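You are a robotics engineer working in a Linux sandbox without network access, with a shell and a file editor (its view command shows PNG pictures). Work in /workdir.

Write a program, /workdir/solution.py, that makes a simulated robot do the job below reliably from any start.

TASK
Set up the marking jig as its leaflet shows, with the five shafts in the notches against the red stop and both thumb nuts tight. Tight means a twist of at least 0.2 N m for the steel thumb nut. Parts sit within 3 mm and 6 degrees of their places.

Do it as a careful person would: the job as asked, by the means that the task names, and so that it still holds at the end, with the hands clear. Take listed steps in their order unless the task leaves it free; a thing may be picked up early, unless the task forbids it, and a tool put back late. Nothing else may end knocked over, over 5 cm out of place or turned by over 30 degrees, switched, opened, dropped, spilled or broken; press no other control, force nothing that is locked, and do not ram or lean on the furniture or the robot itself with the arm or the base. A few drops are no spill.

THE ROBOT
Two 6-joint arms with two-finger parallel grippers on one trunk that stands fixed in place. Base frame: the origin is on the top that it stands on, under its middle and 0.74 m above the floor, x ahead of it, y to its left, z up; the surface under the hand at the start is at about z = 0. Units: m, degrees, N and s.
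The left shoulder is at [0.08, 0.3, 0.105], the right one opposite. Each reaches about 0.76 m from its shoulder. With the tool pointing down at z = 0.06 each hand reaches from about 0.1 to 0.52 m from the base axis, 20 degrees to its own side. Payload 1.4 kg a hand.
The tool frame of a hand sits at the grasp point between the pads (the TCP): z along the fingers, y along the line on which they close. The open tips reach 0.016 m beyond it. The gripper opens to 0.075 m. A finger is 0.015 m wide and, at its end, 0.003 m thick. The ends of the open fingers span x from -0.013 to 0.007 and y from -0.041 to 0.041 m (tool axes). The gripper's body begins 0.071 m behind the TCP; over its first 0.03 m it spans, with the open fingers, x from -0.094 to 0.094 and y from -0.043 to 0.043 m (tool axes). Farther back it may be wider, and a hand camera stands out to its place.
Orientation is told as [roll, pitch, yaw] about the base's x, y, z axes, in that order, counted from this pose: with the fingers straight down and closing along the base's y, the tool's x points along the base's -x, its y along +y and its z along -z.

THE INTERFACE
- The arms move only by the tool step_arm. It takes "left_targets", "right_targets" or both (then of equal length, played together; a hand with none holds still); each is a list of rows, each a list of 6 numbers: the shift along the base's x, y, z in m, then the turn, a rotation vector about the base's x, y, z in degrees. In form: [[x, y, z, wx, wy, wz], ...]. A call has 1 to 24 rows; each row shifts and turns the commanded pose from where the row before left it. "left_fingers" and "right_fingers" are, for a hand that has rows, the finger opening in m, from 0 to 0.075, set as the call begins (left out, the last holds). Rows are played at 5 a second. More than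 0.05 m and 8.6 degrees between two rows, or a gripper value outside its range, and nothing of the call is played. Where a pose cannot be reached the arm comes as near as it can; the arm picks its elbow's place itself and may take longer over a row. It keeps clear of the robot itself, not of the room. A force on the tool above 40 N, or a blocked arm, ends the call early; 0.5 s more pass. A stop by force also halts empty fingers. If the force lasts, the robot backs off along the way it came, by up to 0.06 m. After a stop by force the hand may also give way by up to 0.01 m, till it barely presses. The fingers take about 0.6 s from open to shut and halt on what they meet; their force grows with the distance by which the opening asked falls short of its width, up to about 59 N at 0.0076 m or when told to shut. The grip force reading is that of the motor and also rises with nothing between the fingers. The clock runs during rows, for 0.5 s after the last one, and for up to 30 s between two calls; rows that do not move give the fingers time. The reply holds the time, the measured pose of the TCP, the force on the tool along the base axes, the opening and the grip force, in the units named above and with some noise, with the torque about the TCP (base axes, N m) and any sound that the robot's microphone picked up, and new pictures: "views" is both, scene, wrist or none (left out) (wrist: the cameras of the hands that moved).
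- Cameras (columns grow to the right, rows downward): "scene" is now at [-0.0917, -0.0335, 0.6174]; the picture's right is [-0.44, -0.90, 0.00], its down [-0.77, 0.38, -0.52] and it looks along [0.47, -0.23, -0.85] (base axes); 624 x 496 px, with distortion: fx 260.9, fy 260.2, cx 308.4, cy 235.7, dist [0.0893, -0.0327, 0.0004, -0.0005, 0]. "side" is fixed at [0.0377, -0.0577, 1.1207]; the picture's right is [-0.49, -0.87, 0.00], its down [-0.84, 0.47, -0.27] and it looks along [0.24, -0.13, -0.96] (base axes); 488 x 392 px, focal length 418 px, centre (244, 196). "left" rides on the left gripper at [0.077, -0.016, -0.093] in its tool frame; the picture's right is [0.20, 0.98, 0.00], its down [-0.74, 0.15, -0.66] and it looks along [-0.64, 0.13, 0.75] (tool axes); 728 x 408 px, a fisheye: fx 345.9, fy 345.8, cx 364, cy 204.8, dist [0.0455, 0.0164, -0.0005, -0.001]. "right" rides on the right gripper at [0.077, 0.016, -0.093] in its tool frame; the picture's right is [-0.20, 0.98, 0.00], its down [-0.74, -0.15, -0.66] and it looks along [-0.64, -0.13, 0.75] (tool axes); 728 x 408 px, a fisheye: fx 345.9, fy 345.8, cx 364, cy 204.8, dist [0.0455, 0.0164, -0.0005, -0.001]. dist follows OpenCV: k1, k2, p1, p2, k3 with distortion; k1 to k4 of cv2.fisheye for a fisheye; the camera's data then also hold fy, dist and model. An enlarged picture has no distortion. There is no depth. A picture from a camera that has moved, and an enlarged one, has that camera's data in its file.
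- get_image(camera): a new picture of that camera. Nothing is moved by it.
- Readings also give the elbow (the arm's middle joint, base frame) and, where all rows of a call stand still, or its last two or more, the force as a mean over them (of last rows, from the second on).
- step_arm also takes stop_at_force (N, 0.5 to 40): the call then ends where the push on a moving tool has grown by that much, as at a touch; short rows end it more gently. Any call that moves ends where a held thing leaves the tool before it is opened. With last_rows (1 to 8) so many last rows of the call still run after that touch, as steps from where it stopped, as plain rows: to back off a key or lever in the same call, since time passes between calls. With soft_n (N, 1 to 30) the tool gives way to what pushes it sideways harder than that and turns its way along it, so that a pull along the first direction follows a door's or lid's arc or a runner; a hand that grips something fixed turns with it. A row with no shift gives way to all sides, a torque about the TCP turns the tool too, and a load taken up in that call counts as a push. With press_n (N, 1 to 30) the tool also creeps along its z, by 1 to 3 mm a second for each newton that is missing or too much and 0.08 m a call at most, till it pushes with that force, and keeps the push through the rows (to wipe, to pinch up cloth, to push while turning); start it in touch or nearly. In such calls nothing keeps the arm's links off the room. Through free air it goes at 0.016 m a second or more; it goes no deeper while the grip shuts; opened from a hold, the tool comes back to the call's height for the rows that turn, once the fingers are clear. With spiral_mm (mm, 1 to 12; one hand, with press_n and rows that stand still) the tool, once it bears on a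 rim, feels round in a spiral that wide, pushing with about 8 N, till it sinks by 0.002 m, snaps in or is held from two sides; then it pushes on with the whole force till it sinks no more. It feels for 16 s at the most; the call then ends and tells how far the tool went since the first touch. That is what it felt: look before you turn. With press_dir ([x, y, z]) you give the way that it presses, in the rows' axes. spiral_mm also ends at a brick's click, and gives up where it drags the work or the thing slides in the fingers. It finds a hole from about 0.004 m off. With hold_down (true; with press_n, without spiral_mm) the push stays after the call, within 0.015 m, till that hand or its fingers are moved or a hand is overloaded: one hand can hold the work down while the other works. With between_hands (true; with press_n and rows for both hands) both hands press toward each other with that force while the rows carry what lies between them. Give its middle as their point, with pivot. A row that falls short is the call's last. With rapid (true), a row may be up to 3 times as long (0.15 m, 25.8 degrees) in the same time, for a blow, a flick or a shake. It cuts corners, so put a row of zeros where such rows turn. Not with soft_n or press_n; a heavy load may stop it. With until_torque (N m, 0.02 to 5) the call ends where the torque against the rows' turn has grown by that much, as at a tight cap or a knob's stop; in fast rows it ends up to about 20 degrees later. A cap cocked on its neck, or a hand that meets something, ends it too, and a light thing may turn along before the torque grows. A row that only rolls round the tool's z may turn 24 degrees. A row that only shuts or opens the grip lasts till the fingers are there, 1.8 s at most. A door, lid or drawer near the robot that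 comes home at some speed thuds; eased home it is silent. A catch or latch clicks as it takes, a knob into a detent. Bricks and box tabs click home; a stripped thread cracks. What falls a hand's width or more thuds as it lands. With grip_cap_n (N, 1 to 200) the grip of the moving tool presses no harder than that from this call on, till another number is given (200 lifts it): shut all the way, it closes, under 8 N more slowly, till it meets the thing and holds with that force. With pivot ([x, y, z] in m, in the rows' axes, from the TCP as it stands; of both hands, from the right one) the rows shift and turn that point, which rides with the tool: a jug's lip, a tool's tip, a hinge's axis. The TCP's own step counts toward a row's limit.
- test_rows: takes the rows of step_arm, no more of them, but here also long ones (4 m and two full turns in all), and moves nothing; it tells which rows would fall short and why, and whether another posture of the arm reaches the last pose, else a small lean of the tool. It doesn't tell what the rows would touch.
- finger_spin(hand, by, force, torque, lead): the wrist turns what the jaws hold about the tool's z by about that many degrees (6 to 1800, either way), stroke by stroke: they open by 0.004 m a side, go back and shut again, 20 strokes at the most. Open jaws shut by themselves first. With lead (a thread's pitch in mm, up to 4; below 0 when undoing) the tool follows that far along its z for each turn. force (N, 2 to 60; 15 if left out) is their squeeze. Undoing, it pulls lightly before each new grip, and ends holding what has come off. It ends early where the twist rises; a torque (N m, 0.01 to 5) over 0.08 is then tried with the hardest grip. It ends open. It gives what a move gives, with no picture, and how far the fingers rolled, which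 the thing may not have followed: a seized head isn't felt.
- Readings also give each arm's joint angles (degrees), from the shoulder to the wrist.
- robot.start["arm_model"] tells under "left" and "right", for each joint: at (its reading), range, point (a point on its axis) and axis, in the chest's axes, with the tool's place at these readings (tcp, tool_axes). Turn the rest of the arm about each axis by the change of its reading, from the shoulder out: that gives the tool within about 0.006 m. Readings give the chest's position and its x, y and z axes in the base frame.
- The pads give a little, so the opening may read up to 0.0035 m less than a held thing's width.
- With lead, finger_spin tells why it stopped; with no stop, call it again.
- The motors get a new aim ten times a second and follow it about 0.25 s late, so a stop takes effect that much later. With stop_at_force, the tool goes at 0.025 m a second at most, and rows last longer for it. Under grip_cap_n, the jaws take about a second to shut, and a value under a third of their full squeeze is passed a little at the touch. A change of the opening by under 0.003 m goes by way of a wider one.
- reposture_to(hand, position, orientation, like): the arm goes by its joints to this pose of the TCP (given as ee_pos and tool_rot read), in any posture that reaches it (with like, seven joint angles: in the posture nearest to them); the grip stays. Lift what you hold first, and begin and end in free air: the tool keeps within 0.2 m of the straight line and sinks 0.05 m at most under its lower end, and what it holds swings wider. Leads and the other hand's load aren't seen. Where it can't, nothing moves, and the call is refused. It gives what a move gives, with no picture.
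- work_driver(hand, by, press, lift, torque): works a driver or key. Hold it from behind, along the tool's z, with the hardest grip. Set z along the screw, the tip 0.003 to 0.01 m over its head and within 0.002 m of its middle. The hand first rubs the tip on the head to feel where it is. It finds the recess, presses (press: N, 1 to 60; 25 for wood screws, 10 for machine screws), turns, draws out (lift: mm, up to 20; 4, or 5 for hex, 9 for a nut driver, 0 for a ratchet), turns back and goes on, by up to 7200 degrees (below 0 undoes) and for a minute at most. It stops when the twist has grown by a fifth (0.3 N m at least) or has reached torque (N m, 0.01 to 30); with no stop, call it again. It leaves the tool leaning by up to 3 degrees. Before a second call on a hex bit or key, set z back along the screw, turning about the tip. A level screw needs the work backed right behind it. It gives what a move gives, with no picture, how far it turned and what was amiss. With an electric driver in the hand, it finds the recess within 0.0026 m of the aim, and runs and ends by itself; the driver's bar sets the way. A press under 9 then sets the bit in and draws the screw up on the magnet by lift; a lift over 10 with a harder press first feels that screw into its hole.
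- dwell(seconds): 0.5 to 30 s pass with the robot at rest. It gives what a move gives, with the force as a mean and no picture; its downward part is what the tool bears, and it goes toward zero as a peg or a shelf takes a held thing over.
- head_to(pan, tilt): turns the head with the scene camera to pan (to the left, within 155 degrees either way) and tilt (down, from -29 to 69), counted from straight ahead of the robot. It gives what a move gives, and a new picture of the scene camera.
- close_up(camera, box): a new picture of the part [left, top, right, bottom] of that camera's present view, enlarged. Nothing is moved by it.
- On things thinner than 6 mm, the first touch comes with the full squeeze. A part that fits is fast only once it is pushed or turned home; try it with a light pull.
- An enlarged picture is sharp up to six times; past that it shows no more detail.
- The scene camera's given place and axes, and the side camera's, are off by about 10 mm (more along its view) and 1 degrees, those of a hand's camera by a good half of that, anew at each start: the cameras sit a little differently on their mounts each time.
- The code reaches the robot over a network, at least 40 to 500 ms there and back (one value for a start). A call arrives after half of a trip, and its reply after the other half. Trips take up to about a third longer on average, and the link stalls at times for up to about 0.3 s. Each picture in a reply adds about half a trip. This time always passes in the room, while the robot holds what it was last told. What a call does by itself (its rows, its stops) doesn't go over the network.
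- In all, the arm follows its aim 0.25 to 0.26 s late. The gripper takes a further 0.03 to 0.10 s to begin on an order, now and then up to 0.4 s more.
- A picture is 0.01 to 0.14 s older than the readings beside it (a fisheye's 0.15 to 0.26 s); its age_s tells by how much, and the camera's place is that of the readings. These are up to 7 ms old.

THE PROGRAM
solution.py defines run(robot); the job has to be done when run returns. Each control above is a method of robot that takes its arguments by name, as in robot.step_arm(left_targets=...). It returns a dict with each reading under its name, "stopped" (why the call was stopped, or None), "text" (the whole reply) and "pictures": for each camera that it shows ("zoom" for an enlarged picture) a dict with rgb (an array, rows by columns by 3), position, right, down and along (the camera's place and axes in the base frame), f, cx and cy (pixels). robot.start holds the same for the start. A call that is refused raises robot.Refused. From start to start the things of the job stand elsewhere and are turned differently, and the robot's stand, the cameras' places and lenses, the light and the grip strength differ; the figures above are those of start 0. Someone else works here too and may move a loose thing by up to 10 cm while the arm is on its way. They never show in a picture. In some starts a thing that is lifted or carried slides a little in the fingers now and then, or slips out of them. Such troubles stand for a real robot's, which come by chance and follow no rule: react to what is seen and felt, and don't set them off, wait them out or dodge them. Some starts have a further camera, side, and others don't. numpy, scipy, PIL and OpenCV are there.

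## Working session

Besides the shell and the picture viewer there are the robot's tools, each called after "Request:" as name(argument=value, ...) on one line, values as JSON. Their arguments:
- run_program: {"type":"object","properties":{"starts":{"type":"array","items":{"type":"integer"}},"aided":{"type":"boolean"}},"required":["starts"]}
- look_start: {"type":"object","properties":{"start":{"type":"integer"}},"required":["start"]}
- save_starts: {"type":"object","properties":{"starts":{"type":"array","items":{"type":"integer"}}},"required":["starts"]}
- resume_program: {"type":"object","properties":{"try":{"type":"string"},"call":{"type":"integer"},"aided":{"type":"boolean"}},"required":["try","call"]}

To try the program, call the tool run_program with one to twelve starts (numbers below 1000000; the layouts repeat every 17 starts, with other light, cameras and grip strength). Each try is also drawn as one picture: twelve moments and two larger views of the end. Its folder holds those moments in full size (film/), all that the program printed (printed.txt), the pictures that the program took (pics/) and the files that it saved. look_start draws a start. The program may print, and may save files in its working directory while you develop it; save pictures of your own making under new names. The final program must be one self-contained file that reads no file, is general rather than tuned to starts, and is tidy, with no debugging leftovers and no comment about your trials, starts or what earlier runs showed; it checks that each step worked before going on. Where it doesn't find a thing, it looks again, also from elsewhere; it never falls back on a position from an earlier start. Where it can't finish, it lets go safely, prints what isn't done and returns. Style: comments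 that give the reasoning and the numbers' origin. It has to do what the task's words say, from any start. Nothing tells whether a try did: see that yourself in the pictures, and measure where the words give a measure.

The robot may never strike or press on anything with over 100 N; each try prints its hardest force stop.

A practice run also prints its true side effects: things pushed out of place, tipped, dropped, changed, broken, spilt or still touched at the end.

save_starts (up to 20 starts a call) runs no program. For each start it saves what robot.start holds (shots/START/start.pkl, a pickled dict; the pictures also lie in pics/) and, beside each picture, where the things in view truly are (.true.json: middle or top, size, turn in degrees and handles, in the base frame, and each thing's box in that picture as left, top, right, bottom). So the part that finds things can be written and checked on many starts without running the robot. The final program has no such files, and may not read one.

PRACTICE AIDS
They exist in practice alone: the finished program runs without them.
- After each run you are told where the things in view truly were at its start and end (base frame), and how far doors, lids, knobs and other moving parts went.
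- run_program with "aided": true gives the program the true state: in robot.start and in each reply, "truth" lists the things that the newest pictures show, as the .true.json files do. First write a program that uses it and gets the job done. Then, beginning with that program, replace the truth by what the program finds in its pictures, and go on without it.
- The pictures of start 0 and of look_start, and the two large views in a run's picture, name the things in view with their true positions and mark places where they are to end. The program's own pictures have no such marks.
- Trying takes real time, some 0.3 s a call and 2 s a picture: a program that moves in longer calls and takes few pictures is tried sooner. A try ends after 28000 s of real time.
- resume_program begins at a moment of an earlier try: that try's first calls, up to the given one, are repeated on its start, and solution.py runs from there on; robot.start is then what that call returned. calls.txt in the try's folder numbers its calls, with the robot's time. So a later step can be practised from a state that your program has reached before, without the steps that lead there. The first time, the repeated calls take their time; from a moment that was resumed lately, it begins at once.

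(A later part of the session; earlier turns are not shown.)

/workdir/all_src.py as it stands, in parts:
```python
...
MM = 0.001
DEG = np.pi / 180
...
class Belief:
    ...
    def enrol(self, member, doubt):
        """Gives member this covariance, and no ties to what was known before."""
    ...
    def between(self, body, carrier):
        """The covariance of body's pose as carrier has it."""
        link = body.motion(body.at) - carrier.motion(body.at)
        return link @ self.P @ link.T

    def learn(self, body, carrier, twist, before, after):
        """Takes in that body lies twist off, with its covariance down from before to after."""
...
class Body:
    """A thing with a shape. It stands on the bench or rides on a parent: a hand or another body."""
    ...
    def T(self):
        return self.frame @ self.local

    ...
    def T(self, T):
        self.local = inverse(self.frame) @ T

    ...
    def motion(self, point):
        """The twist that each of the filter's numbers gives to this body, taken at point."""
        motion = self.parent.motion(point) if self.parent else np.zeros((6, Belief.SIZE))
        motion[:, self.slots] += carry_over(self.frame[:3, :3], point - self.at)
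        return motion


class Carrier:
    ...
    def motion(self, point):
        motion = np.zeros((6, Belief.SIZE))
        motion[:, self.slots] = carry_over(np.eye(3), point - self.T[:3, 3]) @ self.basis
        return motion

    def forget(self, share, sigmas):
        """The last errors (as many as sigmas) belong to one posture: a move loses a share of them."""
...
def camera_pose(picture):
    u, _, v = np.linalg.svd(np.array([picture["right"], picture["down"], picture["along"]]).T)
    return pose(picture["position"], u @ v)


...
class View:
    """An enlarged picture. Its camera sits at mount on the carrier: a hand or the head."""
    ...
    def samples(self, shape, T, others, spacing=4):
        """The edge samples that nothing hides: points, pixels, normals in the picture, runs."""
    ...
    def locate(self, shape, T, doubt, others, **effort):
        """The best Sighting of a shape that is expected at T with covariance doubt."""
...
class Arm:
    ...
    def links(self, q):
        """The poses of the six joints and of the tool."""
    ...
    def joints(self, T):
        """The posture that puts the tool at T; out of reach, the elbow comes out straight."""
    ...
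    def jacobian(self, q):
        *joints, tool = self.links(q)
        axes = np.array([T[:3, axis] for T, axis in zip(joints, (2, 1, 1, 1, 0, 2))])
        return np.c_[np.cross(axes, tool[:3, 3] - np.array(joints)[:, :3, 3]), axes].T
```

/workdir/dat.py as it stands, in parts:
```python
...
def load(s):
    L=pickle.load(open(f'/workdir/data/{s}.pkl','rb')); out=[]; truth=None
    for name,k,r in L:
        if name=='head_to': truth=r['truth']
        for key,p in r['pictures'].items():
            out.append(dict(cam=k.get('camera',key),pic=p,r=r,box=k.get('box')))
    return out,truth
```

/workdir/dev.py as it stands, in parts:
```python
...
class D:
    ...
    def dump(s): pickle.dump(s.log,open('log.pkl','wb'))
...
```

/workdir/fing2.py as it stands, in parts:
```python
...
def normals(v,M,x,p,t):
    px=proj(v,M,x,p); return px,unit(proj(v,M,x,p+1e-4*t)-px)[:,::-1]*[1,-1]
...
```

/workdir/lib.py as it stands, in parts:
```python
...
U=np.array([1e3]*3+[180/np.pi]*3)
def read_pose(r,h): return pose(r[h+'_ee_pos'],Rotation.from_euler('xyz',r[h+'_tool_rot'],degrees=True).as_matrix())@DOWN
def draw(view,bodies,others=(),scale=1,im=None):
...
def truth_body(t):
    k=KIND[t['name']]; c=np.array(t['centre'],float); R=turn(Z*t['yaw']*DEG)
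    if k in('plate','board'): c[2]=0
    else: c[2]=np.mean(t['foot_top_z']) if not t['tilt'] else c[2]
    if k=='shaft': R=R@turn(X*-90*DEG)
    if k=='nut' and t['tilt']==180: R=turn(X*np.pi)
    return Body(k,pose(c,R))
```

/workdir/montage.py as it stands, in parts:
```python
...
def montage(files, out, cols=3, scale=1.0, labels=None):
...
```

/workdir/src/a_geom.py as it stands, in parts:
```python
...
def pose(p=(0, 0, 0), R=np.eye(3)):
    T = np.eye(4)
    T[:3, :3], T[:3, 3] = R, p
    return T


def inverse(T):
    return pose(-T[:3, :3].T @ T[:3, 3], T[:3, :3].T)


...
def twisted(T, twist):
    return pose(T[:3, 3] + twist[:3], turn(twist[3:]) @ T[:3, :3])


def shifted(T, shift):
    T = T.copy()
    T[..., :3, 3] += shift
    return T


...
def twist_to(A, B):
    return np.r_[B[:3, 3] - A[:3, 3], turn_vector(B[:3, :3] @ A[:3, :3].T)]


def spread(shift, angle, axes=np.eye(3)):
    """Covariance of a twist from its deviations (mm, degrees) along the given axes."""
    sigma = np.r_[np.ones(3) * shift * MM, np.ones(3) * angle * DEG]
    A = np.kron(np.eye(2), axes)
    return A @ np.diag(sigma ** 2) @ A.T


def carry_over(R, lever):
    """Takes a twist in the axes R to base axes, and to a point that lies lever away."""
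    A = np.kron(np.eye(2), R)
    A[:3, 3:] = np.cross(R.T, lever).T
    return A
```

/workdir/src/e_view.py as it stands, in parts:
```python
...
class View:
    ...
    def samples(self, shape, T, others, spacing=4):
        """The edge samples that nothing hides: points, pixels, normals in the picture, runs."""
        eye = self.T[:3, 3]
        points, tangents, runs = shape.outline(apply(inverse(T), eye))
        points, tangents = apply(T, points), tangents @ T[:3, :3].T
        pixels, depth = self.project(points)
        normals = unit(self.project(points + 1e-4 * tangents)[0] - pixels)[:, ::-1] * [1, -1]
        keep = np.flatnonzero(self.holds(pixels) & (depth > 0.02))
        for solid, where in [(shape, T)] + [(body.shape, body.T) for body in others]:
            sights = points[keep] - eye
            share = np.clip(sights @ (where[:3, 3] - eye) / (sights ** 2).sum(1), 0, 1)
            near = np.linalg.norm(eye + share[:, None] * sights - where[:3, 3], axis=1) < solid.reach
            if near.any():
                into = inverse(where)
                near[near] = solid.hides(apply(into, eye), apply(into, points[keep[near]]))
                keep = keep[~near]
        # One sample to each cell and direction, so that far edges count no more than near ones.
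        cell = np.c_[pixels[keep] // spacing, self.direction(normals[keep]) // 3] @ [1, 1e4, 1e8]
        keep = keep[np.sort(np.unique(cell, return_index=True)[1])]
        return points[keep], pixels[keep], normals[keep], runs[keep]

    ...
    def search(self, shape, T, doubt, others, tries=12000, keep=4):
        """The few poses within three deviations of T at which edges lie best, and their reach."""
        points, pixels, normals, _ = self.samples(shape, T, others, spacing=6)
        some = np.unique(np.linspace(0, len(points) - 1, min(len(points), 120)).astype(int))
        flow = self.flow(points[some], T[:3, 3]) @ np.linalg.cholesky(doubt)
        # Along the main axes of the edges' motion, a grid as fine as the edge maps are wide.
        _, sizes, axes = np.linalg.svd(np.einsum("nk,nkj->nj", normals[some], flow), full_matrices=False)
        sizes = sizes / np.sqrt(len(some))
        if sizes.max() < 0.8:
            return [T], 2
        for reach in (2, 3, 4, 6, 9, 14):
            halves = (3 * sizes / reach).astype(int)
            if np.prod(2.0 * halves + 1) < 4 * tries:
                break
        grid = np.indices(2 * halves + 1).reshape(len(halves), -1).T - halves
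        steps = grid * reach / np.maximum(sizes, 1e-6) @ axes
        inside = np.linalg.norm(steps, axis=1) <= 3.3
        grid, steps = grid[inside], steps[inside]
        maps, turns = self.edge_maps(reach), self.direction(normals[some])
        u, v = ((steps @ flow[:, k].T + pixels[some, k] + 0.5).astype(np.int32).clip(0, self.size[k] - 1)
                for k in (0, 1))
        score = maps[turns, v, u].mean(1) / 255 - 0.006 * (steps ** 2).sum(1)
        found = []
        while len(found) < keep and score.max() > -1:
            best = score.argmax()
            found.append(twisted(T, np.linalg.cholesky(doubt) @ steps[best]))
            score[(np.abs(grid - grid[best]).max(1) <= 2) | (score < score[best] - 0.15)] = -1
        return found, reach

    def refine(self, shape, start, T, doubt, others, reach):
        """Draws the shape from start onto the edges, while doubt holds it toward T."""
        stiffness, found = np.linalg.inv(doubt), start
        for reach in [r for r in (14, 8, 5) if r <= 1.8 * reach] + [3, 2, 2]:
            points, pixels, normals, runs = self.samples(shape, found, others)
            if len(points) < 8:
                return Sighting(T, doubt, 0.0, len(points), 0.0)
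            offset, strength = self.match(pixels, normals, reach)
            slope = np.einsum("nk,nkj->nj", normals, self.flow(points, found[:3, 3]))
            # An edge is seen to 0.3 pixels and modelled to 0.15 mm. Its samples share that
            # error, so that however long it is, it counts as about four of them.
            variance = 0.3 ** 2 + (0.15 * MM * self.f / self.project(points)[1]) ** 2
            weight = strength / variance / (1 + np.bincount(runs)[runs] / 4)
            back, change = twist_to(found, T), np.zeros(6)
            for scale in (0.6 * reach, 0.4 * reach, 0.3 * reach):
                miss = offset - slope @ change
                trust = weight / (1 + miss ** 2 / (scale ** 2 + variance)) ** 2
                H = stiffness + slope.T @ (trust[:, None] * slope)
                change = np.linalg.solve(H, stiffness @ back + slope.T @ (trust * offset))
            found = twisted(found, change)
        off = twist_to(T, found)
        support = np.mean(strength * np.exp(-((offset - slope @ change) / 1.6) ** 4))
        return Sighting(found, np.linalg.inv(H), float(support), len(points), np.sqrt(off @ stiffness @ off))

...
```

```bash
cd /workdir; cat > t10.py <<'E'
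import sys,dat,pickle,time
from lib import *
class TH(Carrier):
    def __init__(s,B):
        super().__init__(B,[5*MM]*3+[2*DEG]*3+[3*MM]*3+[1.2*DEG]*3); s.basis=np.c_[np.eye(6),np.eye(6)]
_,XS=pickle.load(open('fing.pkl','rb'))
out=[]
for s in map(int,sys.argv[1:]):
    V,t=dat.load(s); B=Belief(); bodies=[]
    for x in t:
        if x['tilt'] in (0,180):
            b=truth_body(x); B.enrol(b,spread([.4,.4,.3],[.2,.2,.5])); bodies.append(b)
    H={h:TH(B) for h in ('left','right')}; t0=time.time()
    for i,v in enumerate(V[9:],9):
        h=v['cam']; hand=H[h]; sg=1 if h=='right' else -1; r=v['r']
        hand.read=read_pose(r,h); hand.forget(1,[3*MM]*3+[1.2*DEG]*3)
        M=inverse(hand.read)@camera_pose(v['pic']); M[:3,3]=np.array([77.3,15.9*sg,-92.9])*MM; M=shifted(twisted(M,XS[s,h]),np.array([.5,0,.3])*MM)
        view=View(v['pic'],hand,M); w=r[h+'_grip_width']
        grip=[Body(k,hand.T@pose(Y*y),hand) for k,y in (('finger-',-w/2),('finger+',w/2),('palm',0))]
        cnt={b:len(view.samples(b.shape,b.T,[o for o in bodies+grip if o is not b],6)[0]) for b in bodies}
        log=[]
        for b in sorted(bodies,key=lambda b:-cnt[b])[:5]:
            if cnt[b]<20: break
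            C=B.between(b,hand)+spread(.1,.05)
            seen=view.locate(b.shape,b.T,C,[o for o in bodies+grip if o is not b])
            ok=seen.support>0.5 and seen.surprise<4.5
            log.append((b.kind,seen.count,round(seen.support,2),round(seen.surprise,1)))
            if ok: B.learn(b,hand,twist_to(b.T,seen.T),C,seen.doubt)
        m=hand.motion(hand.T[:3,3]); 
        out.append(dict(s=s,h=h,i=i,read=hand.read,e=twist_to(hand.read,hand.T),C=m@B.P@m.T,log=log))
        if len(sys.argv)==2: print(i,h,out[-1]['e']*U,np.sqrt(np.diag(out[-1]['C']))*U,*[f'{k}:{n}:{a}:{b}' for k,n,a,b in log])
    print(s,time.time()-t0,flush=True)
pickle.dump(out,open(f'e{sys.argv[1]}.pkl','wb'))
E
export OMP_NUM_THREADS=1; python t10.py 0 | cut -c1-230
```

```text
9 left [-10.82  -8.22   4.61  -2.92   0.08   2.16] [0.43 0.3  0.28 0.07 0.13 0.08] plate:403:0.85:2.7 bar:299:0.77:3.5 rail:185:0.56:2.5 stop:96:0.89:1.4 sleeve:45:0.87:1.3
10 left [-10.16  -6.89   5.82  -2.72   0.19   1.93] [0.4  0.29 0.27 0.06 0.09 0.07] plate:489:0.79:1.0 bar:349:0.71:1.5 rail:253:0.74:1.4 rail:188:0.63:2.0 stop:115:0.87:0.7
11 left [-10.45  -5.84   4.24  -3.17   0.39   2.29] [0.39 0.3  0.3  0.07 0.1  0.07] plate:381:0.83:0.8 bar:183:0.73:1.2 rail:171:0.66:1.2 rail:172:0.61:1.3 stop:115:0.91:1.3
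12 left [-8.55 -6.09  6.87 -2.33  0.02  1.99] [0.32 0.24 0.21 0.05 0.1  0.06] plate:542:0.8:0.8 rail:322:0.75:2.3 bar:288:0.72:2.6 stop:168:0.92:1.5 sleeve:80:0.9:1.0
13 left [-9.33 -6.62  6.29 -2.68  0.48  2.19] [0.34 0.28 0.25 0.06 0.08 0.06] plate:463:0.81:0.4 bar:252:0.77:0.6 rail:211:0.74:0.9 rail:191:0.6:0.7 stop:113:0.86:1.1
14 left [-9.11 -6.66  7.36 -2.47  0.36  1.87] [0.32 0.27 0.25 0.06 0.09 0.06] plate:592:0.87:0.7 rail:278:0.67:1.8 bar:164:0.75:0.9 stop:146:0.9:1.5 rail:115:0.79:2.6
15 left [-10.62  -4.92   5.5   -3.12   0.78   2.01] [0.32 0.26 0.26 0.06 0.08 0.06] plate:357:0.84:0.9 rail:226:0.66:1.4 rail:196:0.68:0.7 bar:130:0.74:0.8 stop:109:0.9:1.0
16 left [-6.22 -6.69  1.34 -1.81 -2.71  2.72] [0.58 0.48 0.5  0.21 0.25 0.15] shaft:129:0.99:1.9 shaft:98:0.93:2.3 nut:94:0.74:1.5 nut:99:0.68:1.0 shaft:56:0.87:0.3
17 left [-3.78 -5.85  4.15 -1.7  -1.39  2.8 ] [0.66 0.42 0.6  0.18 0.41 0.14] shaft:67:0.99:1.8 nut:54:0.6:1.5 dowel:52:0.52:0.9 dowel:46:0.5:1.7 sleeve:15:0.95:2.0
18 left [-5.23 -5.58  3.7  -0.73 -2.65  2.98] [0.85 0.94 1.06 0.47 0.4  0.19] shaft:127:0.92:2.0 shaft:43:0.91:2.1 dowel:47:0.43:1.4
19 left [-6.13 -8.38  1.07 -2.22 -1.96  2.89] [0.33 0.37 0.4  0.09 0.13 0.08] shaft:129:0.91:1.4 plate:120:0.72:2.1 bar:117:0.74:0.8 shaft:96:0.74:1.7 shaft:94:0.91:1.9
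20 left [-5.45 -0.81  7.91 -1.11 -2.91  2.81] [2.76 2.5  2.57 0.68 0.68 0.31] shaft:52:0.96:3.1 dowel:39:0.21:2.0
21 left [-5.38 -0.67  7.94 -1.05 -2.98  2.71] [2.76 2.49 2.55 0.68 0.68 0.3 ] shaft:56:0.96:2.9 dowel:39:0.26:2.3
22 left [-5.61 -0.47  8.39 -1.08 -2.85  2.83] [2.76 2.49 2.54 0.68 0.68 0.3 ] shaft:56:0.95:2.7 dowel:36:0.13:0.2
23 right [ 1.2  -4.61  0.   -1.69  3.45  0.32] [0.26 0.22 0.2  0.05 0.1  0.04] plate:507:0.9:1.9 bar:330:0.73:1.5 rail:276:0.78:1.9 nut:99:0.66:0.8 sleeve:83:0.9:1.5
24 right [  3.72 -10.13  -1.38  -3.53   2.5    0.21] [0.23 0.23 0.19 0.06 0.09 0.05] plate:421:0.83:2.4 bar:332:0.82:1.2 sleeve:80:0.7:1.5 shaft:72:0.81:1.1 nut:66:0.76:0.7
25 right [-0.42 -3.79 -1.56 -1.71  3.72  0.34] [0.23 0.2  0.16 0.05 0.08 0.04] plate:576:0.89:1.4 bar:312:0.73:1.8 rail:297:0.74:1.1 stop:145:0.91:1.0 rail:128:0.79:1.0
26 right [ 2.76 -5.3   1.46 -2.09  3.32  0.25] [0.21 0.23 0.17 0.06 0.08 0.05] plate:645:0.87:0.8 bar:280:0.78:0.2 rail:132:0.7:1.2 sleeve:92:0.74:1.7 sleeve:64:0.97:0.6
27 right [-0.18 -4.34 -5.18 -2.14  3.79  0.02] [0.23 0.24 0.15 0.06 0.09 0.05] plate:420:0.87:1.7 bar:380:0.82:0.5 sleeve:62:0.97:0.4 nut:62:0.71:0.4 shaft:49:0.75:0.8
28 right [ 2.5  -8.85 -5.87 -3.19  3.04 -0.06] [0.25 0.22 0.2  0.06 0.1  0.05] plate:435:0.83:2.0 bar:302:0.81:0.6 shaft:73:0.72:0.3 nut:69:0.75:0.5 shaft:22:0.66:0.3
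29 right [ 0.63 -3.87 -3.87 -2.01  3.64  0.15] [0.22 0.21 0.17 0.05 0.09 0.05] plate:595:0.89:1.0 bar:294:0.79:0.8 rail:253:0.8:1.2 stop:156:0.84:0.6
30 right [-0.69 -3.06 -1.83 -1.59  3.8   0.25] [0.23 0.21 0.15 0.04 0.09 0.04] plate:781:0.9:1.2 bar:231:0.72:0.4 rail:204:0.72:0.8 stop:181:0.93:1.4 nut:91:0.74:1.0
31 right [  6.57 -12.09  -0.23  -3.69   1.86   0.37] [0.19 0.26 0.28 0.06 0.07 0.05] plate:558:0.88:3.3 shaft:109:0.94:1.3 bar:146:0.85:1.8 sleeve:89:0.92:1.5 nut:81:0.81:0.5
32 right [-2.75 -4.97 -2.95  1.39  3.97 -1.75] [2.07 1.79 2.13 0.47 0.51 0.56] rail:528:0.45:2.5 rail:132:0.58:3.7 plate:25:0.36:0.2
33 right [ 2.01 -8.62 -0.62 -3.25  3.25  0.17] [0.26 0.2  0.27 0.08 0.16 0.06] bar:284:0.8:1.6 plate:155:0.92:1.6 nut:104:0.62:0.9 sleeve:85:0.94:0.4 nut:58:0.63:1.0
34 right [ 1.43 -6.19  2.22  2.19  3.57  0.36] [0.79 0.76 0.44 0.3  0.32 0.2 ] rail:565:0.46:4.6 stop:258:0.6:2.6 rail:46:0.67:2.8
35 right [-5.67 -9.79 -1.15 -1.86  5.24 -0.43] [0.49 0.43 0.51 0.28 0.28 0.1 ] rail:524:0.55:3.0 stop:361:0.08:0.4
36 right [-0.82 -3.47 -0.21 -1.18  4.52  0.29] [0.42 0.45 0.25 0.18 0.25 0.11] bar:500:0.65:1.6 plate:217:0.69:2.8
37 right [  0.99 -14.22  -3.53  -2.99   2.5    1.72] [1.15 0.74 1.22 0.39 0.51 0.34] plate:334:0.35:3.3 shaft:125:0.74:3.2 sleeve:83:0.12:1.7 nut:75:0.18:0.5 shaft:89:0.51:0.7
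38 right [ 0.6  -9.2  -1.01 -3.06  2.26  2.04] [1.89 2.03 2.01 0.95 0.86 0.55] plate:295:0.32:3.2 shaft:133:0.74:2.2 shaft:95:0.35:0.9 sleeve:90:0.14:1.4 shaft:90:0.5:1.8
39 right [  5.31 -10.48   1.64  -3.61   2.29   0.65] [0.22 0.2  0.24 0.08 0.11 0.06] plate:235:0.89:2.8 bar:223:0.82:1.1 shaft:79:0.76:0.9 nut:92:0.83:0.9 nut:97:0.76:1.1
40 right [  4.26 -12.49  -1.68  -4.12   2.3    0.15] [0.4  0.4  0.3  0.21 0.25 0.13] sleeve:106:0.9:2.7 nut:102:0.78:1.8 dowel:51:0.54:1.0
41 right [-1.34 -1.4  -8.56 -0.95  4.09 -0.16] [0.31 0.24 0.17 0.04 0.1  0.04] plate:340:0.82:3.4 bar:320:0.74:1.2 rail:233:0.73:0.9 stop:214:0.93:1.0 sleeve:74:0.96:0.5
42 right [-1.37 -1.53 -8.56 -0.93  4.08 -0.19] [0.31 0.24 0.17 0.04 0.1  0.04] plate:329:0.79:3.2 bar:311:0.75:1.4 rail:230:0.72:0.9 stop:212:0.92:1.1 sleeve:73:0.96:0.3
43 right [-1.39 -1.47 -8.55 -0.92  4.07 -0.21] [0.31 0.24 0.18 0.04 0.1  0.04] plate:333:0.78:3.0 bar:313:0.73:1.2 rail:230:0.69:0.6 stop:213:0.92:1.0 sleeve:73:0.95:0.3
0 9.399265766143799
```

```bash
cd /workdir; cat >> t10.py <<'E'
E
python - <<'E'
s=open('/workdir/t10.py').read()
s=s.replace("        m=hand.motion","        if i in SHOW: ims.append(draw(view,bodies,grip))\n        m=hand.motion").replace("out=[]\n","out=[]; import os; SHOW=eval(os.environ.get('SHOW','[]')); ims=[]\n")
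s+="if ims:\n    from montage import montage; montage(ims,'v/a.png',3,0.9)\n"
open('/workdir/t10.py','w').write(s)
E
export OMP_NUM_THREADS=1; SHOW=[30,32,34,35,37,40] python t10.py 0 >/dev/null
```

```text
(no output)
```

View /workdir/v/a.png

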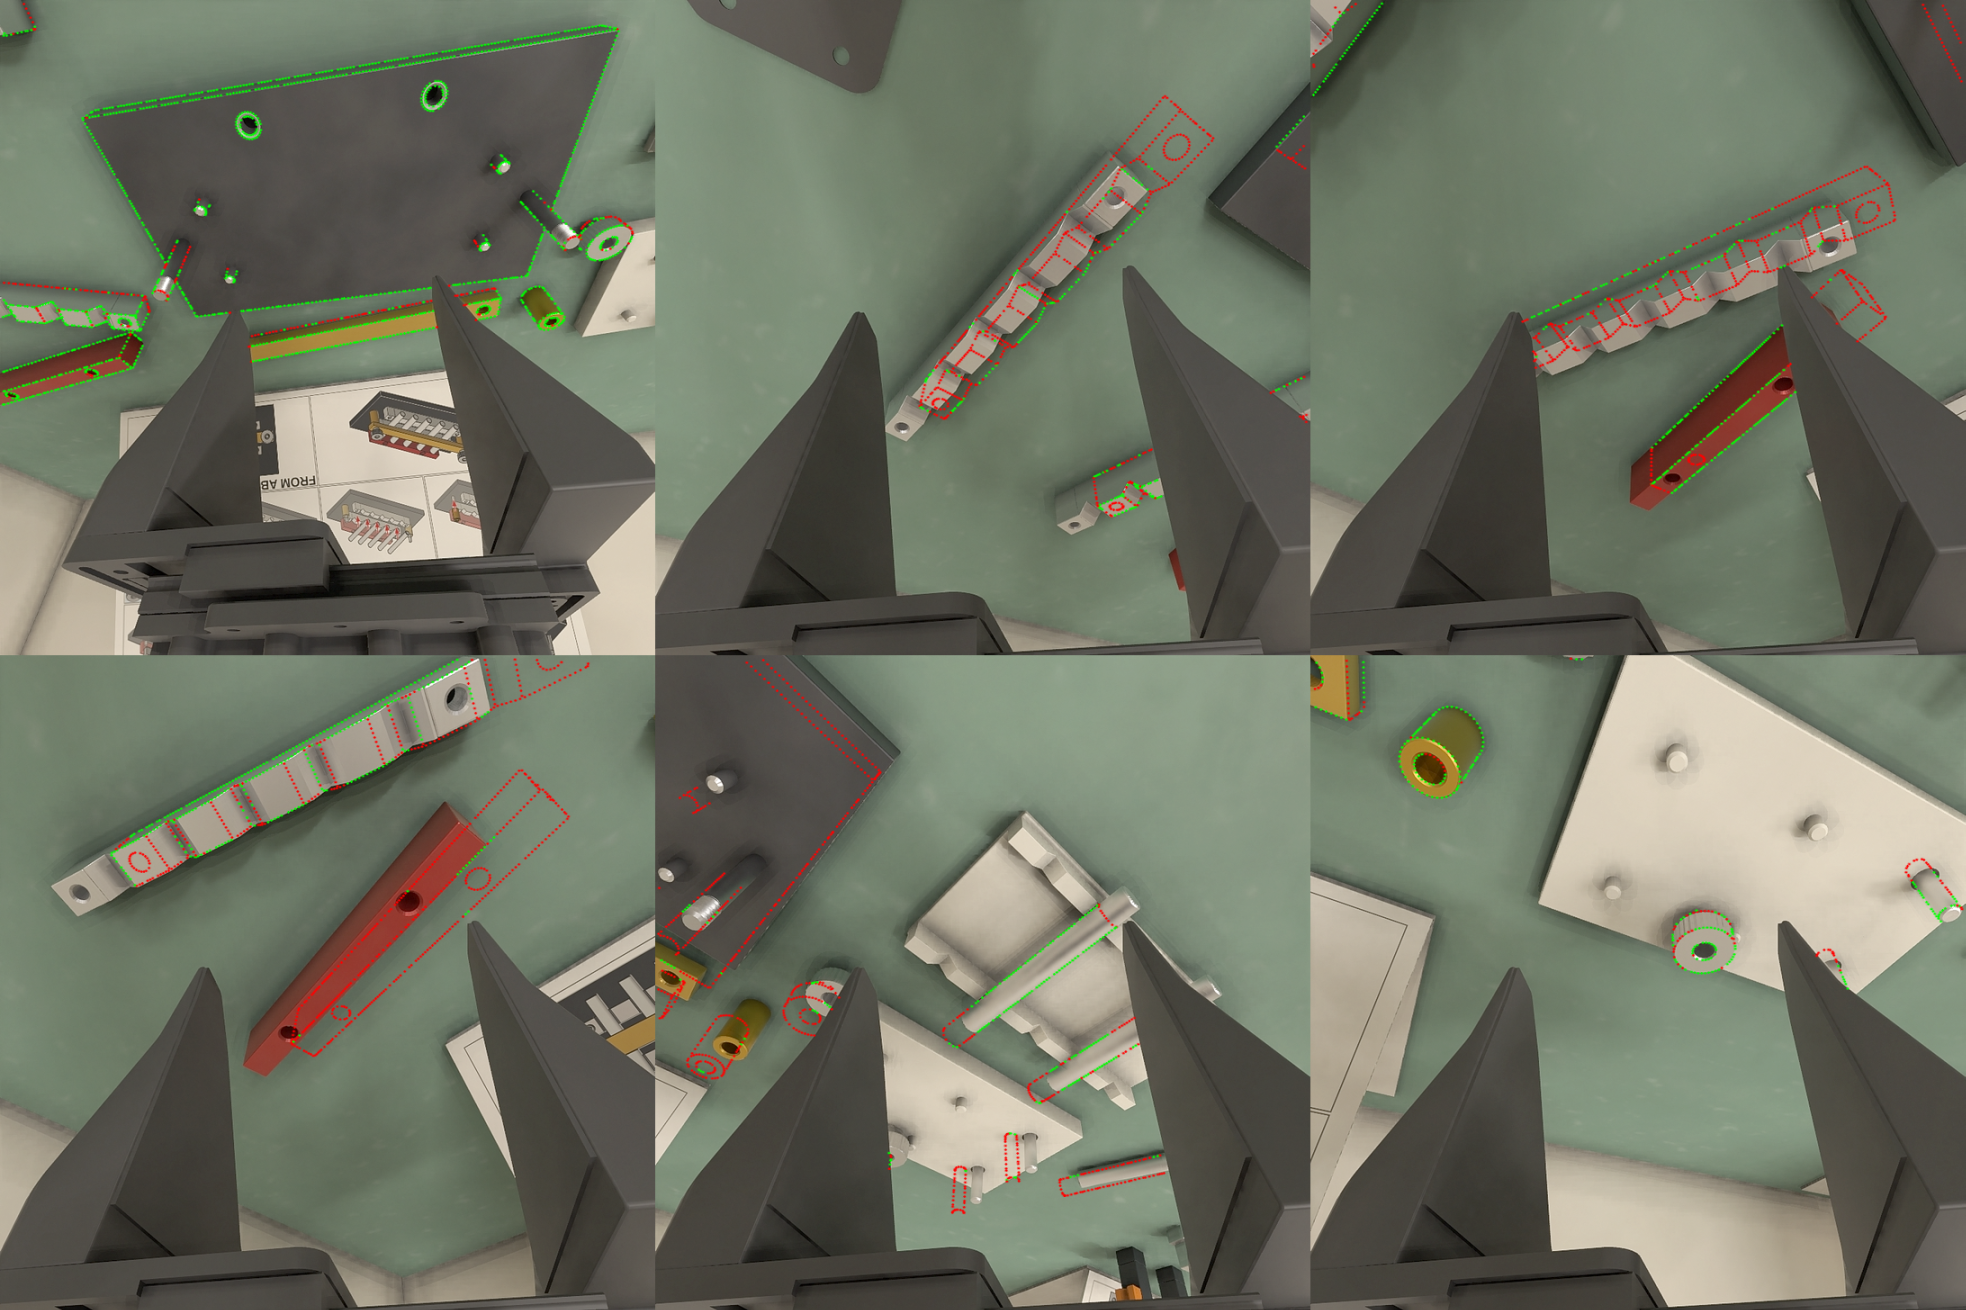

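```bash
cd /workdir; python - <<'E'
s=open('src/e_view.py').read()
s=s.replace('''        """The edge samples that nothing hides: points, pixels, normals in the picture, runs."""''','''        """The edge samples that nothing hides: points, pixels, normals in the picture, votes.

        The samples of one edge share its error, so however long it is, it has at most six
        votes. Else a shaft's sides would outvote its ends.
        """''')
s=s.replace('''        return points[keep], pixels[keep], normals[keep], runs[keep]''','''        return points[keep], pixels[keep], normals[keep], 1 / (1 + np.bincount(runs[keep])[runs[keep]] / 6)''')
s=s.replace('''        points, pixels, normals, _ = self.samples(shape, T, others, spacing=6)
        some = np.unique(np.linspace(0, len(points) - 1, min(len(points), 120)).astype(int))
''','''        points, pixels, normals, votes = self.samples(shape, T, others)
        some = np.searchsorted(np.cumsum(votes), (np.arange(100) + 0.5) / 100 * votes.sum())
''')
s=s.replace("points, pixels, normals, runs = self.samples(shape, found, others)","points, pixels, normals, votes = self.samples(shape, found, others)")
s=s.replace('''            # An edge is seen to 0.3 pixels and modelled to 0.15 mm. Its samples share that
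            # error, so that however long it is, it counts as about four of them.
''','''            # An edge is seen to 0.3 pixels and modelled to 0.15 mm.
''')
s=s.replace("weight = strength / variance / (1 + np.bincount(runs)[runs] / 4)","weight = 0.6 * strength * votes / variance")
s=s.replace("support = np.mean(strength * np.exp(-((offset - slope @ change) / 1.6) ** 4))","support = np.average(strength * np.exp(-((offset - slope @ change) / 1.6) ** 4), weights=votes)")
open('src/e_view.py','w').write(s)
s=open('t10.py').read()
a=s.index('class TH'); b=s.index('_,XS')
s=s[:a]+'''class TH(Carrier):
    def __init__(s,B,h):
        super().__init__(B,[1.5*DEG]*6+[1*DEG]*4+[.7*MM]*3+[.5*DEG]*3+SL); s.arm=Arm(1 if h=='left' else -1)
    def set(s,T):
        s.read=T; q=s.arm.joints(T); Jm=s.arm.jacobian(q); 
        s.basis=np.c_[Jm,Jm[:,1:5]*(-Jm[2,1:5]/[.4,.25,.1,.1]),np.kron(np.eye(2),T[:3,:3]),np.eye(6)]
SL=[2*MM]*3+[.7*DEG]*3
'''+s[b:]
s=s.replace("TH(B) for","TH(B,h) for").replace("hand.read=read_pose(r,h); hand.forget(1,[3*MM]*3+[1.2*DEG]*3)","hand.set(read_pose(r,h)); hand.forget(1,SL); e0=hand.T")
s=s.replace("np.sqrt(np.diag(out[-1]['C']))*U","twist_to(e0,hand.T)*U")
open('t10.py','w').write(s)
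E
export OMP_NUM_THREADS=1; SHOW=[30,32,34,35,37,40] python t10.py 0 | cut -c1-200 | tail -23
```

```text
22 left [ 1.79 -4.42  3.95 -0.99 -2.77  2.2 ] [ 0.23  1.66  1.45  0.36 -0.24  0.11] shaft:55:0.88:1.1 dowel:41:0.29:2.4
23 right [ 1.31 -4.67 -0.11 -1.7   3.52  0.33] [ 1.31 -4.67 -0.11 -1.7   3.52  0.33] plate:505:0.86:3.0 bar:333:0.84:0.8 rail:277:0.8:1.4 nut:99:0.72:0.4 sleeve:84:0.88:1.0
24 right [  3.73 -10.12  -1.27  -3.55   2.53   0.16] [ 2.03 -7.21 -4.02 -1.38  1.75  0.26] plate:424:0.84:3.4 bar:336:0.8:1.1 sleeve:80:0.7:1.3 shaft:73:0.77:0.7 nut:69:0.76:0.8
25 right [-0.4  -3.9  -1.52 -1.7   3.77  0.36] [ 1.21  3.51 -0.64  0.09  0.67  0.4 ] plate:577:0.85:1.8 bar:314:0.8:1.1 rail:296:0.83:0.9 stop:144:0.89:0.8 rail:127:0.82:0.9
26 right [ 2.73 -5.34  1.43 -2.09  3.34  0.26] [ 2.93  1.08  1.56 -0.04  0.48 -0.08] plate:648:0.85:1.5 bar:281:0.84:0.3 rail:131:0.76:1.2 sleeve:91:0.71:1.5 sleeve:65:0.97:0.5
27 right [-0.23 -4.38 -5.2  -2.14  3.81  0.01] [ 0.16  2.13 -2.03  0.01  0.75  0.08] plate:421:0.78:1.5 bar:387:0.85:0.4 nut:60:0.7:0.4 sleeve:62:0.97:0.3 shaft:53:0.71:0.2
28 right [ 2.48 -8.99 -5.75 -3.2   3.07 -0.1 ] [ 2.35 -2.13 -5.77  0.32  0.73  0.13] plate:433:0.85:3.0 bar:305:0.82:0.5 shaft:73:0.65:0.4 nut:69:0.72:0.5 shaft:22:0.67:0.3
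29 right [ 0.58 -3.94 -3.87 -2.01  3.66  0.15] [ 2.21  2.96 -2.74  0.47  0.16  0.34] plate:599:0.83:2.2 bar:294:0.82:0.4 rail:253:0.85:1.3 stop:154:0.79:0.8
30 right [-0.67 -3.18 -1.8  -1.59  3.84  0.26] [-0.25  2.07  0.86 -0.34  0.35  0.04] plate:783:0.84:1.2 bar:234:0.76:0.3 rail:205:0.79:0.8 stop:184:0.9:1.2 nut:91:0.68:0.6
31 right [-3.67 -8.66  3.06 -4.23  1.33 -0.86] [-5.37 -4.97 -0.56 -1.41 -0.96 -1.17] plate:557:0.41:3.7 shaft:118:0.7:2.6 bar:129:0.83:3.7 sleeve:86:0.07:0.1 nut:84:0.42:1.1
32 right [-6.1  -3.4   2.07  2.71  3.64 -1.47] [-1.1  -2.72 -0.3   0.26  0.58 -1.69] rail:507:0.37:2.9 rail:136:0.67:2.8 plate:37:0.27:1.3
33 right [ 2.24 -8.23 -2.69 -3.32  2.65  0.01] [ 1.96 -1.5   5.56 -0.64 -0.07  0.17] bar:281:0.79:2.3 plate:151:0.68:1.5 nut:106:0.47:1.1 sleeve:90:0.87:1.6 nut:56:0.5:0.9
34 right [-5.46 -3.57 -3.02  1.24  3.49  0.09] [0. 0. 0. 0. 0. 0.] rail:497:0.27:2.0 stop:269:0.34:3.8 rail:46:0.49:2.1 plate:17:0.02:0.4
35 right [-6.54 -3.78 -5.04  0.91  3.38  0.08] [0. 0. 0. 0. 0. 0.] rail:558:0.41:1.7 stop:353:0.2:0.7
36 right [-1.18 -2.12 -1.64 -1.38  3.84  0.22] [0.58 4.48 3.23 0.21 0.51 0.31] bar:509:0.73:2.4 plate:214:0.88:2.2
37 right [ 3.9  -9.36 -0.37 -4.25  0.43 -1.25] [ 0.81 -4.28  2.46 -0.8  -0.86 -1.31] plate:263:0.26:3.3 shaft:135:0.49:3.2 nut:72:0.29:3.3 shaft:94:0.46:2.1 sleeve:90:0.52:3.4
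38 right [-1.27 -6.43  1.62 -4.76  1.75  0.58] [-4.4  -2.1  -0.96 -0.6   0.97  0.53] plate:319:0.21:3.2 shaft:128:0.61:2.9 shaft:99:0.31:0.6 sleeve:88:0.11:0.4 shaft:88:0.35:2.0
39 right [  5.05 -10.37   1.47  -3.66   2.14   0.52] [ 4.52 -3.48  4.22 -0.64 -0.1   0.5 ] plate:233:0.87:3.5 bar:223:0.86:0.6 shaft:79:0.7:0.0 nut:96:0.78:0.7 nut:90:0.82:0.8
40 right [  3.82 -12.85  -1.91  -3.97   2.06   0.23] [ 2.92 -3.63  2.19 -1.15  0.5   0.36] sleeve:105:0.87:2.9 nut:99:0.8:1.7 dowel:50:0.49:1.3 bar:42:0.72:1.5
41 right [-1.39 -1.31 -8.47 -0.96  4.13 -0.18] [-0.72  5.06 -4.15  0.59  0.41  0.37] plate:339:0.74:3.2 bar:312:0.82:0.3 rail:234:0.78:0.4 stop:216:0.9:0.9 sleeve:74:0.96:0.3
42 right [-1.42 -1.43 -8.45 -0.94  4.13 -0.21] [-0.31  4.61 -3.25  0.56  0.26  0.31] plate:330:0.73:2.8 bar:308:0.81:0.5 rail:232:0.77:0.5 stop:211:0.89:0.6 sleeve:73:0.95:0.3
43 right [-1.48 -1.37 -8.45 -0.94  4.1  -0.23] [-0.2   4.38 -2.68  0.52  0.17  0.28] plate:332:0.7:2.6 bar:311:0.8:0.4 rail:233:0.75:0.4 stop:209:0.89:0.5 sleeve:73:0.95:0.3
0 6.763797283172607
```

```bash
cd /workdir; cat > t11.py <<'E'
import sys,dat,pickle,time
from lib import *
_,XS=pickle.load(open('fing.pkl','rb'))
out=[]; rng=np.random.default_rng(0)
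class TH(Carrier):
    def __init__(s,B):
        super().__init__(B,[6*MM]*3+[2*DEG]*3); s.basis=np.eye(6)
for s in map(int,sys.argv[2:]):
    V,t=dat.load(s); t0=time.time()
    for i,v in enumerate(V[9:],9):
        if i+1<len(V) and v['r'][v['cam']+'_grip_width']<0.07 or v['r'][v['cam']+'_grip_width']<0.07: continue
        best=None; view=None
        for trial in range(8):
            B=Belief(); bodies=[]
            for x in t:
                if x['tilt'] in (0,180):
                    b=truth_body(x); B.enrol(b,spread([.3,.3,.2],[.1,.1,.3])); bodies.append(b)
            h=v['cam']; hand=TH(B); sg=1 if h=='right' else -1; r=v['r']
            hand.read=read_pose(r,h)
            if trial: hand.errors=rng.normal(0,1,6)*([6*MM]*3+[2*DEG]*3)
            M=inverse(hand.read)@camera_pose(v['pic']); M[:3,3]=np.array([77.3,15.9*sg,-92.9])*MM; M=shifted(twisted(M,XS[s,h]),np.array([.5,0,.3])*MM)
            if view is None: view=View(v['pic'],hand,M)
            view.carrier=hand; w=r[h+'_grip_width']
            grip=[Body(k,hand.T@pose(Y*y),hand) for k,y in (('finger-',-w/2),('finger+',w/2),('palm',0))]
            cnt={b:len(view.samples(b.shape,b.T,[o for o in bodies+grip if o is not b],6)[0]) for b in bodies}
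            log=[]
            for b in sorted(bodies,key=lambda b:-cnt[b])[:4]:
                if cnt[b]<20: break
                C=B.between(b,hand)+spread(.1,.05)
                seen=view.locate(b.shape,b.T,C,[o for o in bodies+grip if o is not b])
                log.append((b.kind,seen.count,round(seen.support,2),round(seen.surprise,1)))
                if seen.support>0.58 and seen.surprise<5: B.learn(b,hand,twist_to(b.T,seen.T),C,seen.doubt)
                elif len(log)==1: break
            sc=np.average([l[2] for l in log],weights=[l[1]**.5 for l in log]) if log else 0
            m=hand.motion(hand.T[:3,3])
            if best is None or sc>best['sc']: best=dict(s=s,h=h,i=i,read=hand.read,e=twist_to(hand.read,hand.T),C=m@B.P@m.T,log=log,sc=sc,trial=trial)
            if sc>0.72 or not log: break
        out.append(best)
        if len(sys.argv)==3: print(i,h,best['trial'],round(best['sc'],2),best['e']*U,np.degrees(Arm(-sg).joints(best['read'])).round(),*[f'{k}:{a}' for k,n,a,b in best['log']])
pickle.dump(out,open(f'e{sys.argv[1]}.pkl','wb'))
E
export OMP_NUM_THREADS=1; python t11.py x 0 | cut -c1-200 | tail -20; (python t11.py a 0 1 2 3 4 5 6 7 8 & python t11.py b 9 10 11 12 13 14 15 16; wait)
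```

```text
20 left 1 0.96 [-0.22  1.94  1.98 -2.74 -2.5   2.3 ] [  0. -19. 110.  60.   0.  -0.] shaft:0.96
23 right 0 0.81 [ 0.96 -4.25 -0.83 -1.85  3.33  0.33] [  6.  14.  90.  77.   5. -39.] plate:0.86 bar:0.83 rail:0.8 nut:0.65
24 right 0 0.74 [  3.45 -10.44  -3.09  -3.45   2.06   0.18] [ 33. -10. 119.  64.  -9.  46.] plate:0.84 bar:0.74 sleeve:0.47 nut:0.77
25 right 0 0.77 [-0.23 -3.85 -2.88 -1.94  3.72  0.33] [  9.  -7. 111.  66. -11. -23.] plate:0.85 bar:0.52 rail:0.83 stop:0.88
26 right 1 0.74 [ 2.48 -5.15  0.43 -2.18  3.42  0.15] [ 14.  -0. 109.  71.  -3.  19.] plate:0.85 bar:0.57 rail:0.76 sleeve:0.73
27 right 3 0.82 [-0.45 -4.55 -6.09 -2.01  3.44  0.11] [ 12.  -8. 114.  55.   6.  25.] bar:0.85 plate:0.77 sleeve:0.96 nut:0.71
28 right 0 0.8 [ 2.67 -8.82 -7.42 -2.96  2.75  0.04] [ 28. -23. 130.  56. -10.  78.] plate:0.85 bar:0.82 shaft:0.65 nut:0.76
29 right 0 0.77 [ 0.41 -3.73 -4.99 -2.14  3.42  0.21] [ 14. -19. 125.  56. -12.  25.] plate:0.84 bar:0.59 rail:0.83 stop:0.79
30 right 0 0.79 [-0.88 -2.6  -3.08 -1.79  3.6   0.22] [  6.  -6. 110.  67.   2.  -6.] plate:0.84 bar:0.62 rail:0.78 stop:0.88
31 right 2 0.79 [  6.91 -12.    -1.36  -3.39   1.85   0.26] [ 38. -20. 127.  73.   1.  -0.] plate:0.81 shaft:0.84 bar:0.63 sleeve:0.87
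32 right 0 0.84 [ 4.95 14.91 -3.45  3.46  2.7   0.54] [-55. -14. 123.  71.  -1.   1.] rail:0.84 rail:0.82 plate:0.86
33 right 0 0.81 [ 1.4  -9.01 -1.23 -3.11  2.77  0.21] [26. 21. 84. 65.  0. -0.] bar:0.81 plate:0.86 nut:0.68 sleeve:0.9
34 right 0 0.85 [ 2.73 10.52 -2.82  2.45  3.19  0.58] [-39.  16.  93.  71.  -0.   1.] rail:0.83 stop:0.82 plate:0.82 rail:0.98
35 right 0 0.76 [ 2.6  11.07 -3.21  1.67  3.47  0.29] [-35.  33.  66.  80.   0.  -0.] rail:0.8 stop:0.7
36 right 0 0.81 [-2.29 -2.19 -2.09 -1.32  2.89  0.38] [ 5. 14. 95. 63.  0. -1.] bar:0.75 plate:0.89
37 right 4 0.71 [  9.79 -14.26  -0.62  -4.35   1.06   0.33] [51. 16. 92. 71. -0. -1.] plate:0.75 shaft:0.75 shaft:0.6 nut:0.69
38 right 0 0.76 [ 12.83 -15.27  -2.32  -4.55   0.13  -0.09] [ 61. -15. 122.  73.  -0.   0.] plate:0.77 shaft:0.83 sleeve:0.7 shaft:0.72
39 right 0 0.75 [  5.04 -11.     0.65  -3.31   2.13   0.54] [34. 22. 84. 73. -0.  1.] plate:0.86 bar:0.67 shaft:0.69 nut:0.75
40 right 0 0.75 [  3.37 -12.81  -1.36  -4.06   2.09  -0.03] [36. 43. 50. 77.  0. -0.] sleeve:0.88 nut:0.79 dowel:0.49
41 right 0 0.8 [-2.23 -0.85 -9.57 -1.1   3.65 -0.2 ] [  1. -20. 109.  62.  -0.  -0.] bar:0.82 plate:0.73 rail:0.76 stop:0.89
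```

```bash
cd /workdir; cat > t12.py <<'E'
import pickle
from lib import *
from scipy.optimize import minimize
O=[o for f in 'ab' for o in pickle.load(open(f'e{f}.pkl','rb'))]
G={}
for o in O: G.setdefault((o['s'],o['h']),[]).append(o)
def feats(o,prev):
    T=o['read']; arm=Arm(1 if o['h']=='left' else -1); q=arm.joints(T); Jm=arm.jacobian(q); F={}
    d=np.sign(q-prev)
    for j in range(6): F[f'off{j}']=Jm[:,[j]]*DEG
    for j in range(1,5): F[f'sag{j}']=Jm[:,[j]]*(-Jm[2,j]/[0,.4,.25,.1,.1][j])*DEG
    F['gain']=Jm*(q-[0,.3,1.6,1.2,0,0])*DEG
    F['sin2']=np.c_[Jm*np.sin(2*q),Jm*np.cos(2*q)]*DEG
    F['play']=Jm*d*DEG
    F['basexy']=np.eye(6)[:,:2]*MM; F['basez']=np.eye(6)[:,[2]]*MM
    F['baserot']=carry_over(np.eye(3),T[:3,3]-arm.base)[:,3:5]*DEG
    K=np.kron(np.eye(2),T[:3,:3]); F['toolt']=K[:,:3]*MM; F['toolr']=K[:,3:]*DEG
    L=np.array(arm.links(q))[:,:3,3]
    F['len']=np.vstack([(L[2:5]-L[1:4]).T,np.zeros((3,3))])*.001
    return F,q
D=[]
for k,L in G.items():
    prev=np.radians([0,-20,110,60,0,0]); rows=[]
    for o in L:
        F,prev=feats(o,prev)
        if o['sc']>0.7 and len(o['log'])>=2: rows.append((F,o))
    if len(rows)>3: D.append(rows)
names=list(D[0][0][0]); from scipy.linalg import block_diag,cho_factor,cho_solve
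PRE=[]
for rows in D:
    Ks=[]
    for n in names:
        A=np.vstack([F[n]*U[:,None] for F,o in rows]); Ks.append(A@A.T)
    m=len(rows); Ks+=[np.diag(np.tile([1.,1,1,0,0,0],m)),np.diag(np.tile([0,0,0,1.,1,1],m))]
    PRE.append((np.array(Ks),block_diag(*[o['C']*np.outer(U,U) for F,o in rows]),np.concatenate([o['e']*U for F,o in rows])))
names+=['slackt','slackr']
def nll(x):
    v=np.exp(2*x); tot=0; g=0
    for Ks,C,y in PRE:
        K=np.tensordot(v,Ks,1)+C; Ki=np.linalg.inv(K); a=Ki@y
        tot+=.5*y@a+.5*np.linalg.slogdet(K)[1]; g=g+v*np.tensordot(Ks,Ki-np.outer(a,a),2)
    return tot,g
def run():
    r=minimize(nll,np.zeros(len(names)),jac=True,method='L-BFGS-B',bounds=[(-6,4)]*len(names)); return r
r=run()
for it in range(2):
  v=np.exp(2*r.x); res=[]
  for n,(Ks,C,y) in enumerate(PRE):
    Ki=np.linalg.inv(np.tensordot(v,Ks,1)+C); a=Ki@y
    for i in range(0,len(y),6):
        S=np.linalg.inv(Ki[i:i+6,i:i+6]); e=S@a[i:i+6]; res.append(e)
        if e@Ki[i:i+6,i:i+6]@e>30: C[i:i+6,i:i+6]+=np.eye(6)*100
  r=run()
print({n:round(float(np.exp(x)),2) for n,x in zip(names,r.x)}); res=np.array(res)
print(len(res),np.percentile(abs(res),[50,90,98],axis=0))
E
export OMP_NUM_THREADS=1; time python t12.py
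```

```text
{'off0': 0.42, 'off1': 0.85, 'off2': 0.5, 'off3': 2.39, 'off4': 1.43, 'off5': 2.26, 'sag1': 0.19, 'sag2': 0.0, 'sag3': 0.24, 'sag4': 0.4, 'gain': 0.02, 'sin2': 0.04, 'play': 0.04, 'basexy': 7.69, 'basez': 2.62, 'baserot': 0.84, 'toolt': 0.27, 'toolr': 0.08, 'len': 4.18, 'slackt': 0.46, 'slackr': 0.09}
449 [[0.55 0.45 0.51 0.12 0.16 0.09]
 [1.75 1.42 1.52 0.49 0.6  0.29]
 [2.45 2.7  2.69 1.07 1.33 0.59]]
real	0m5.843s
user	0m5.718s
sys	0m0.080s
```

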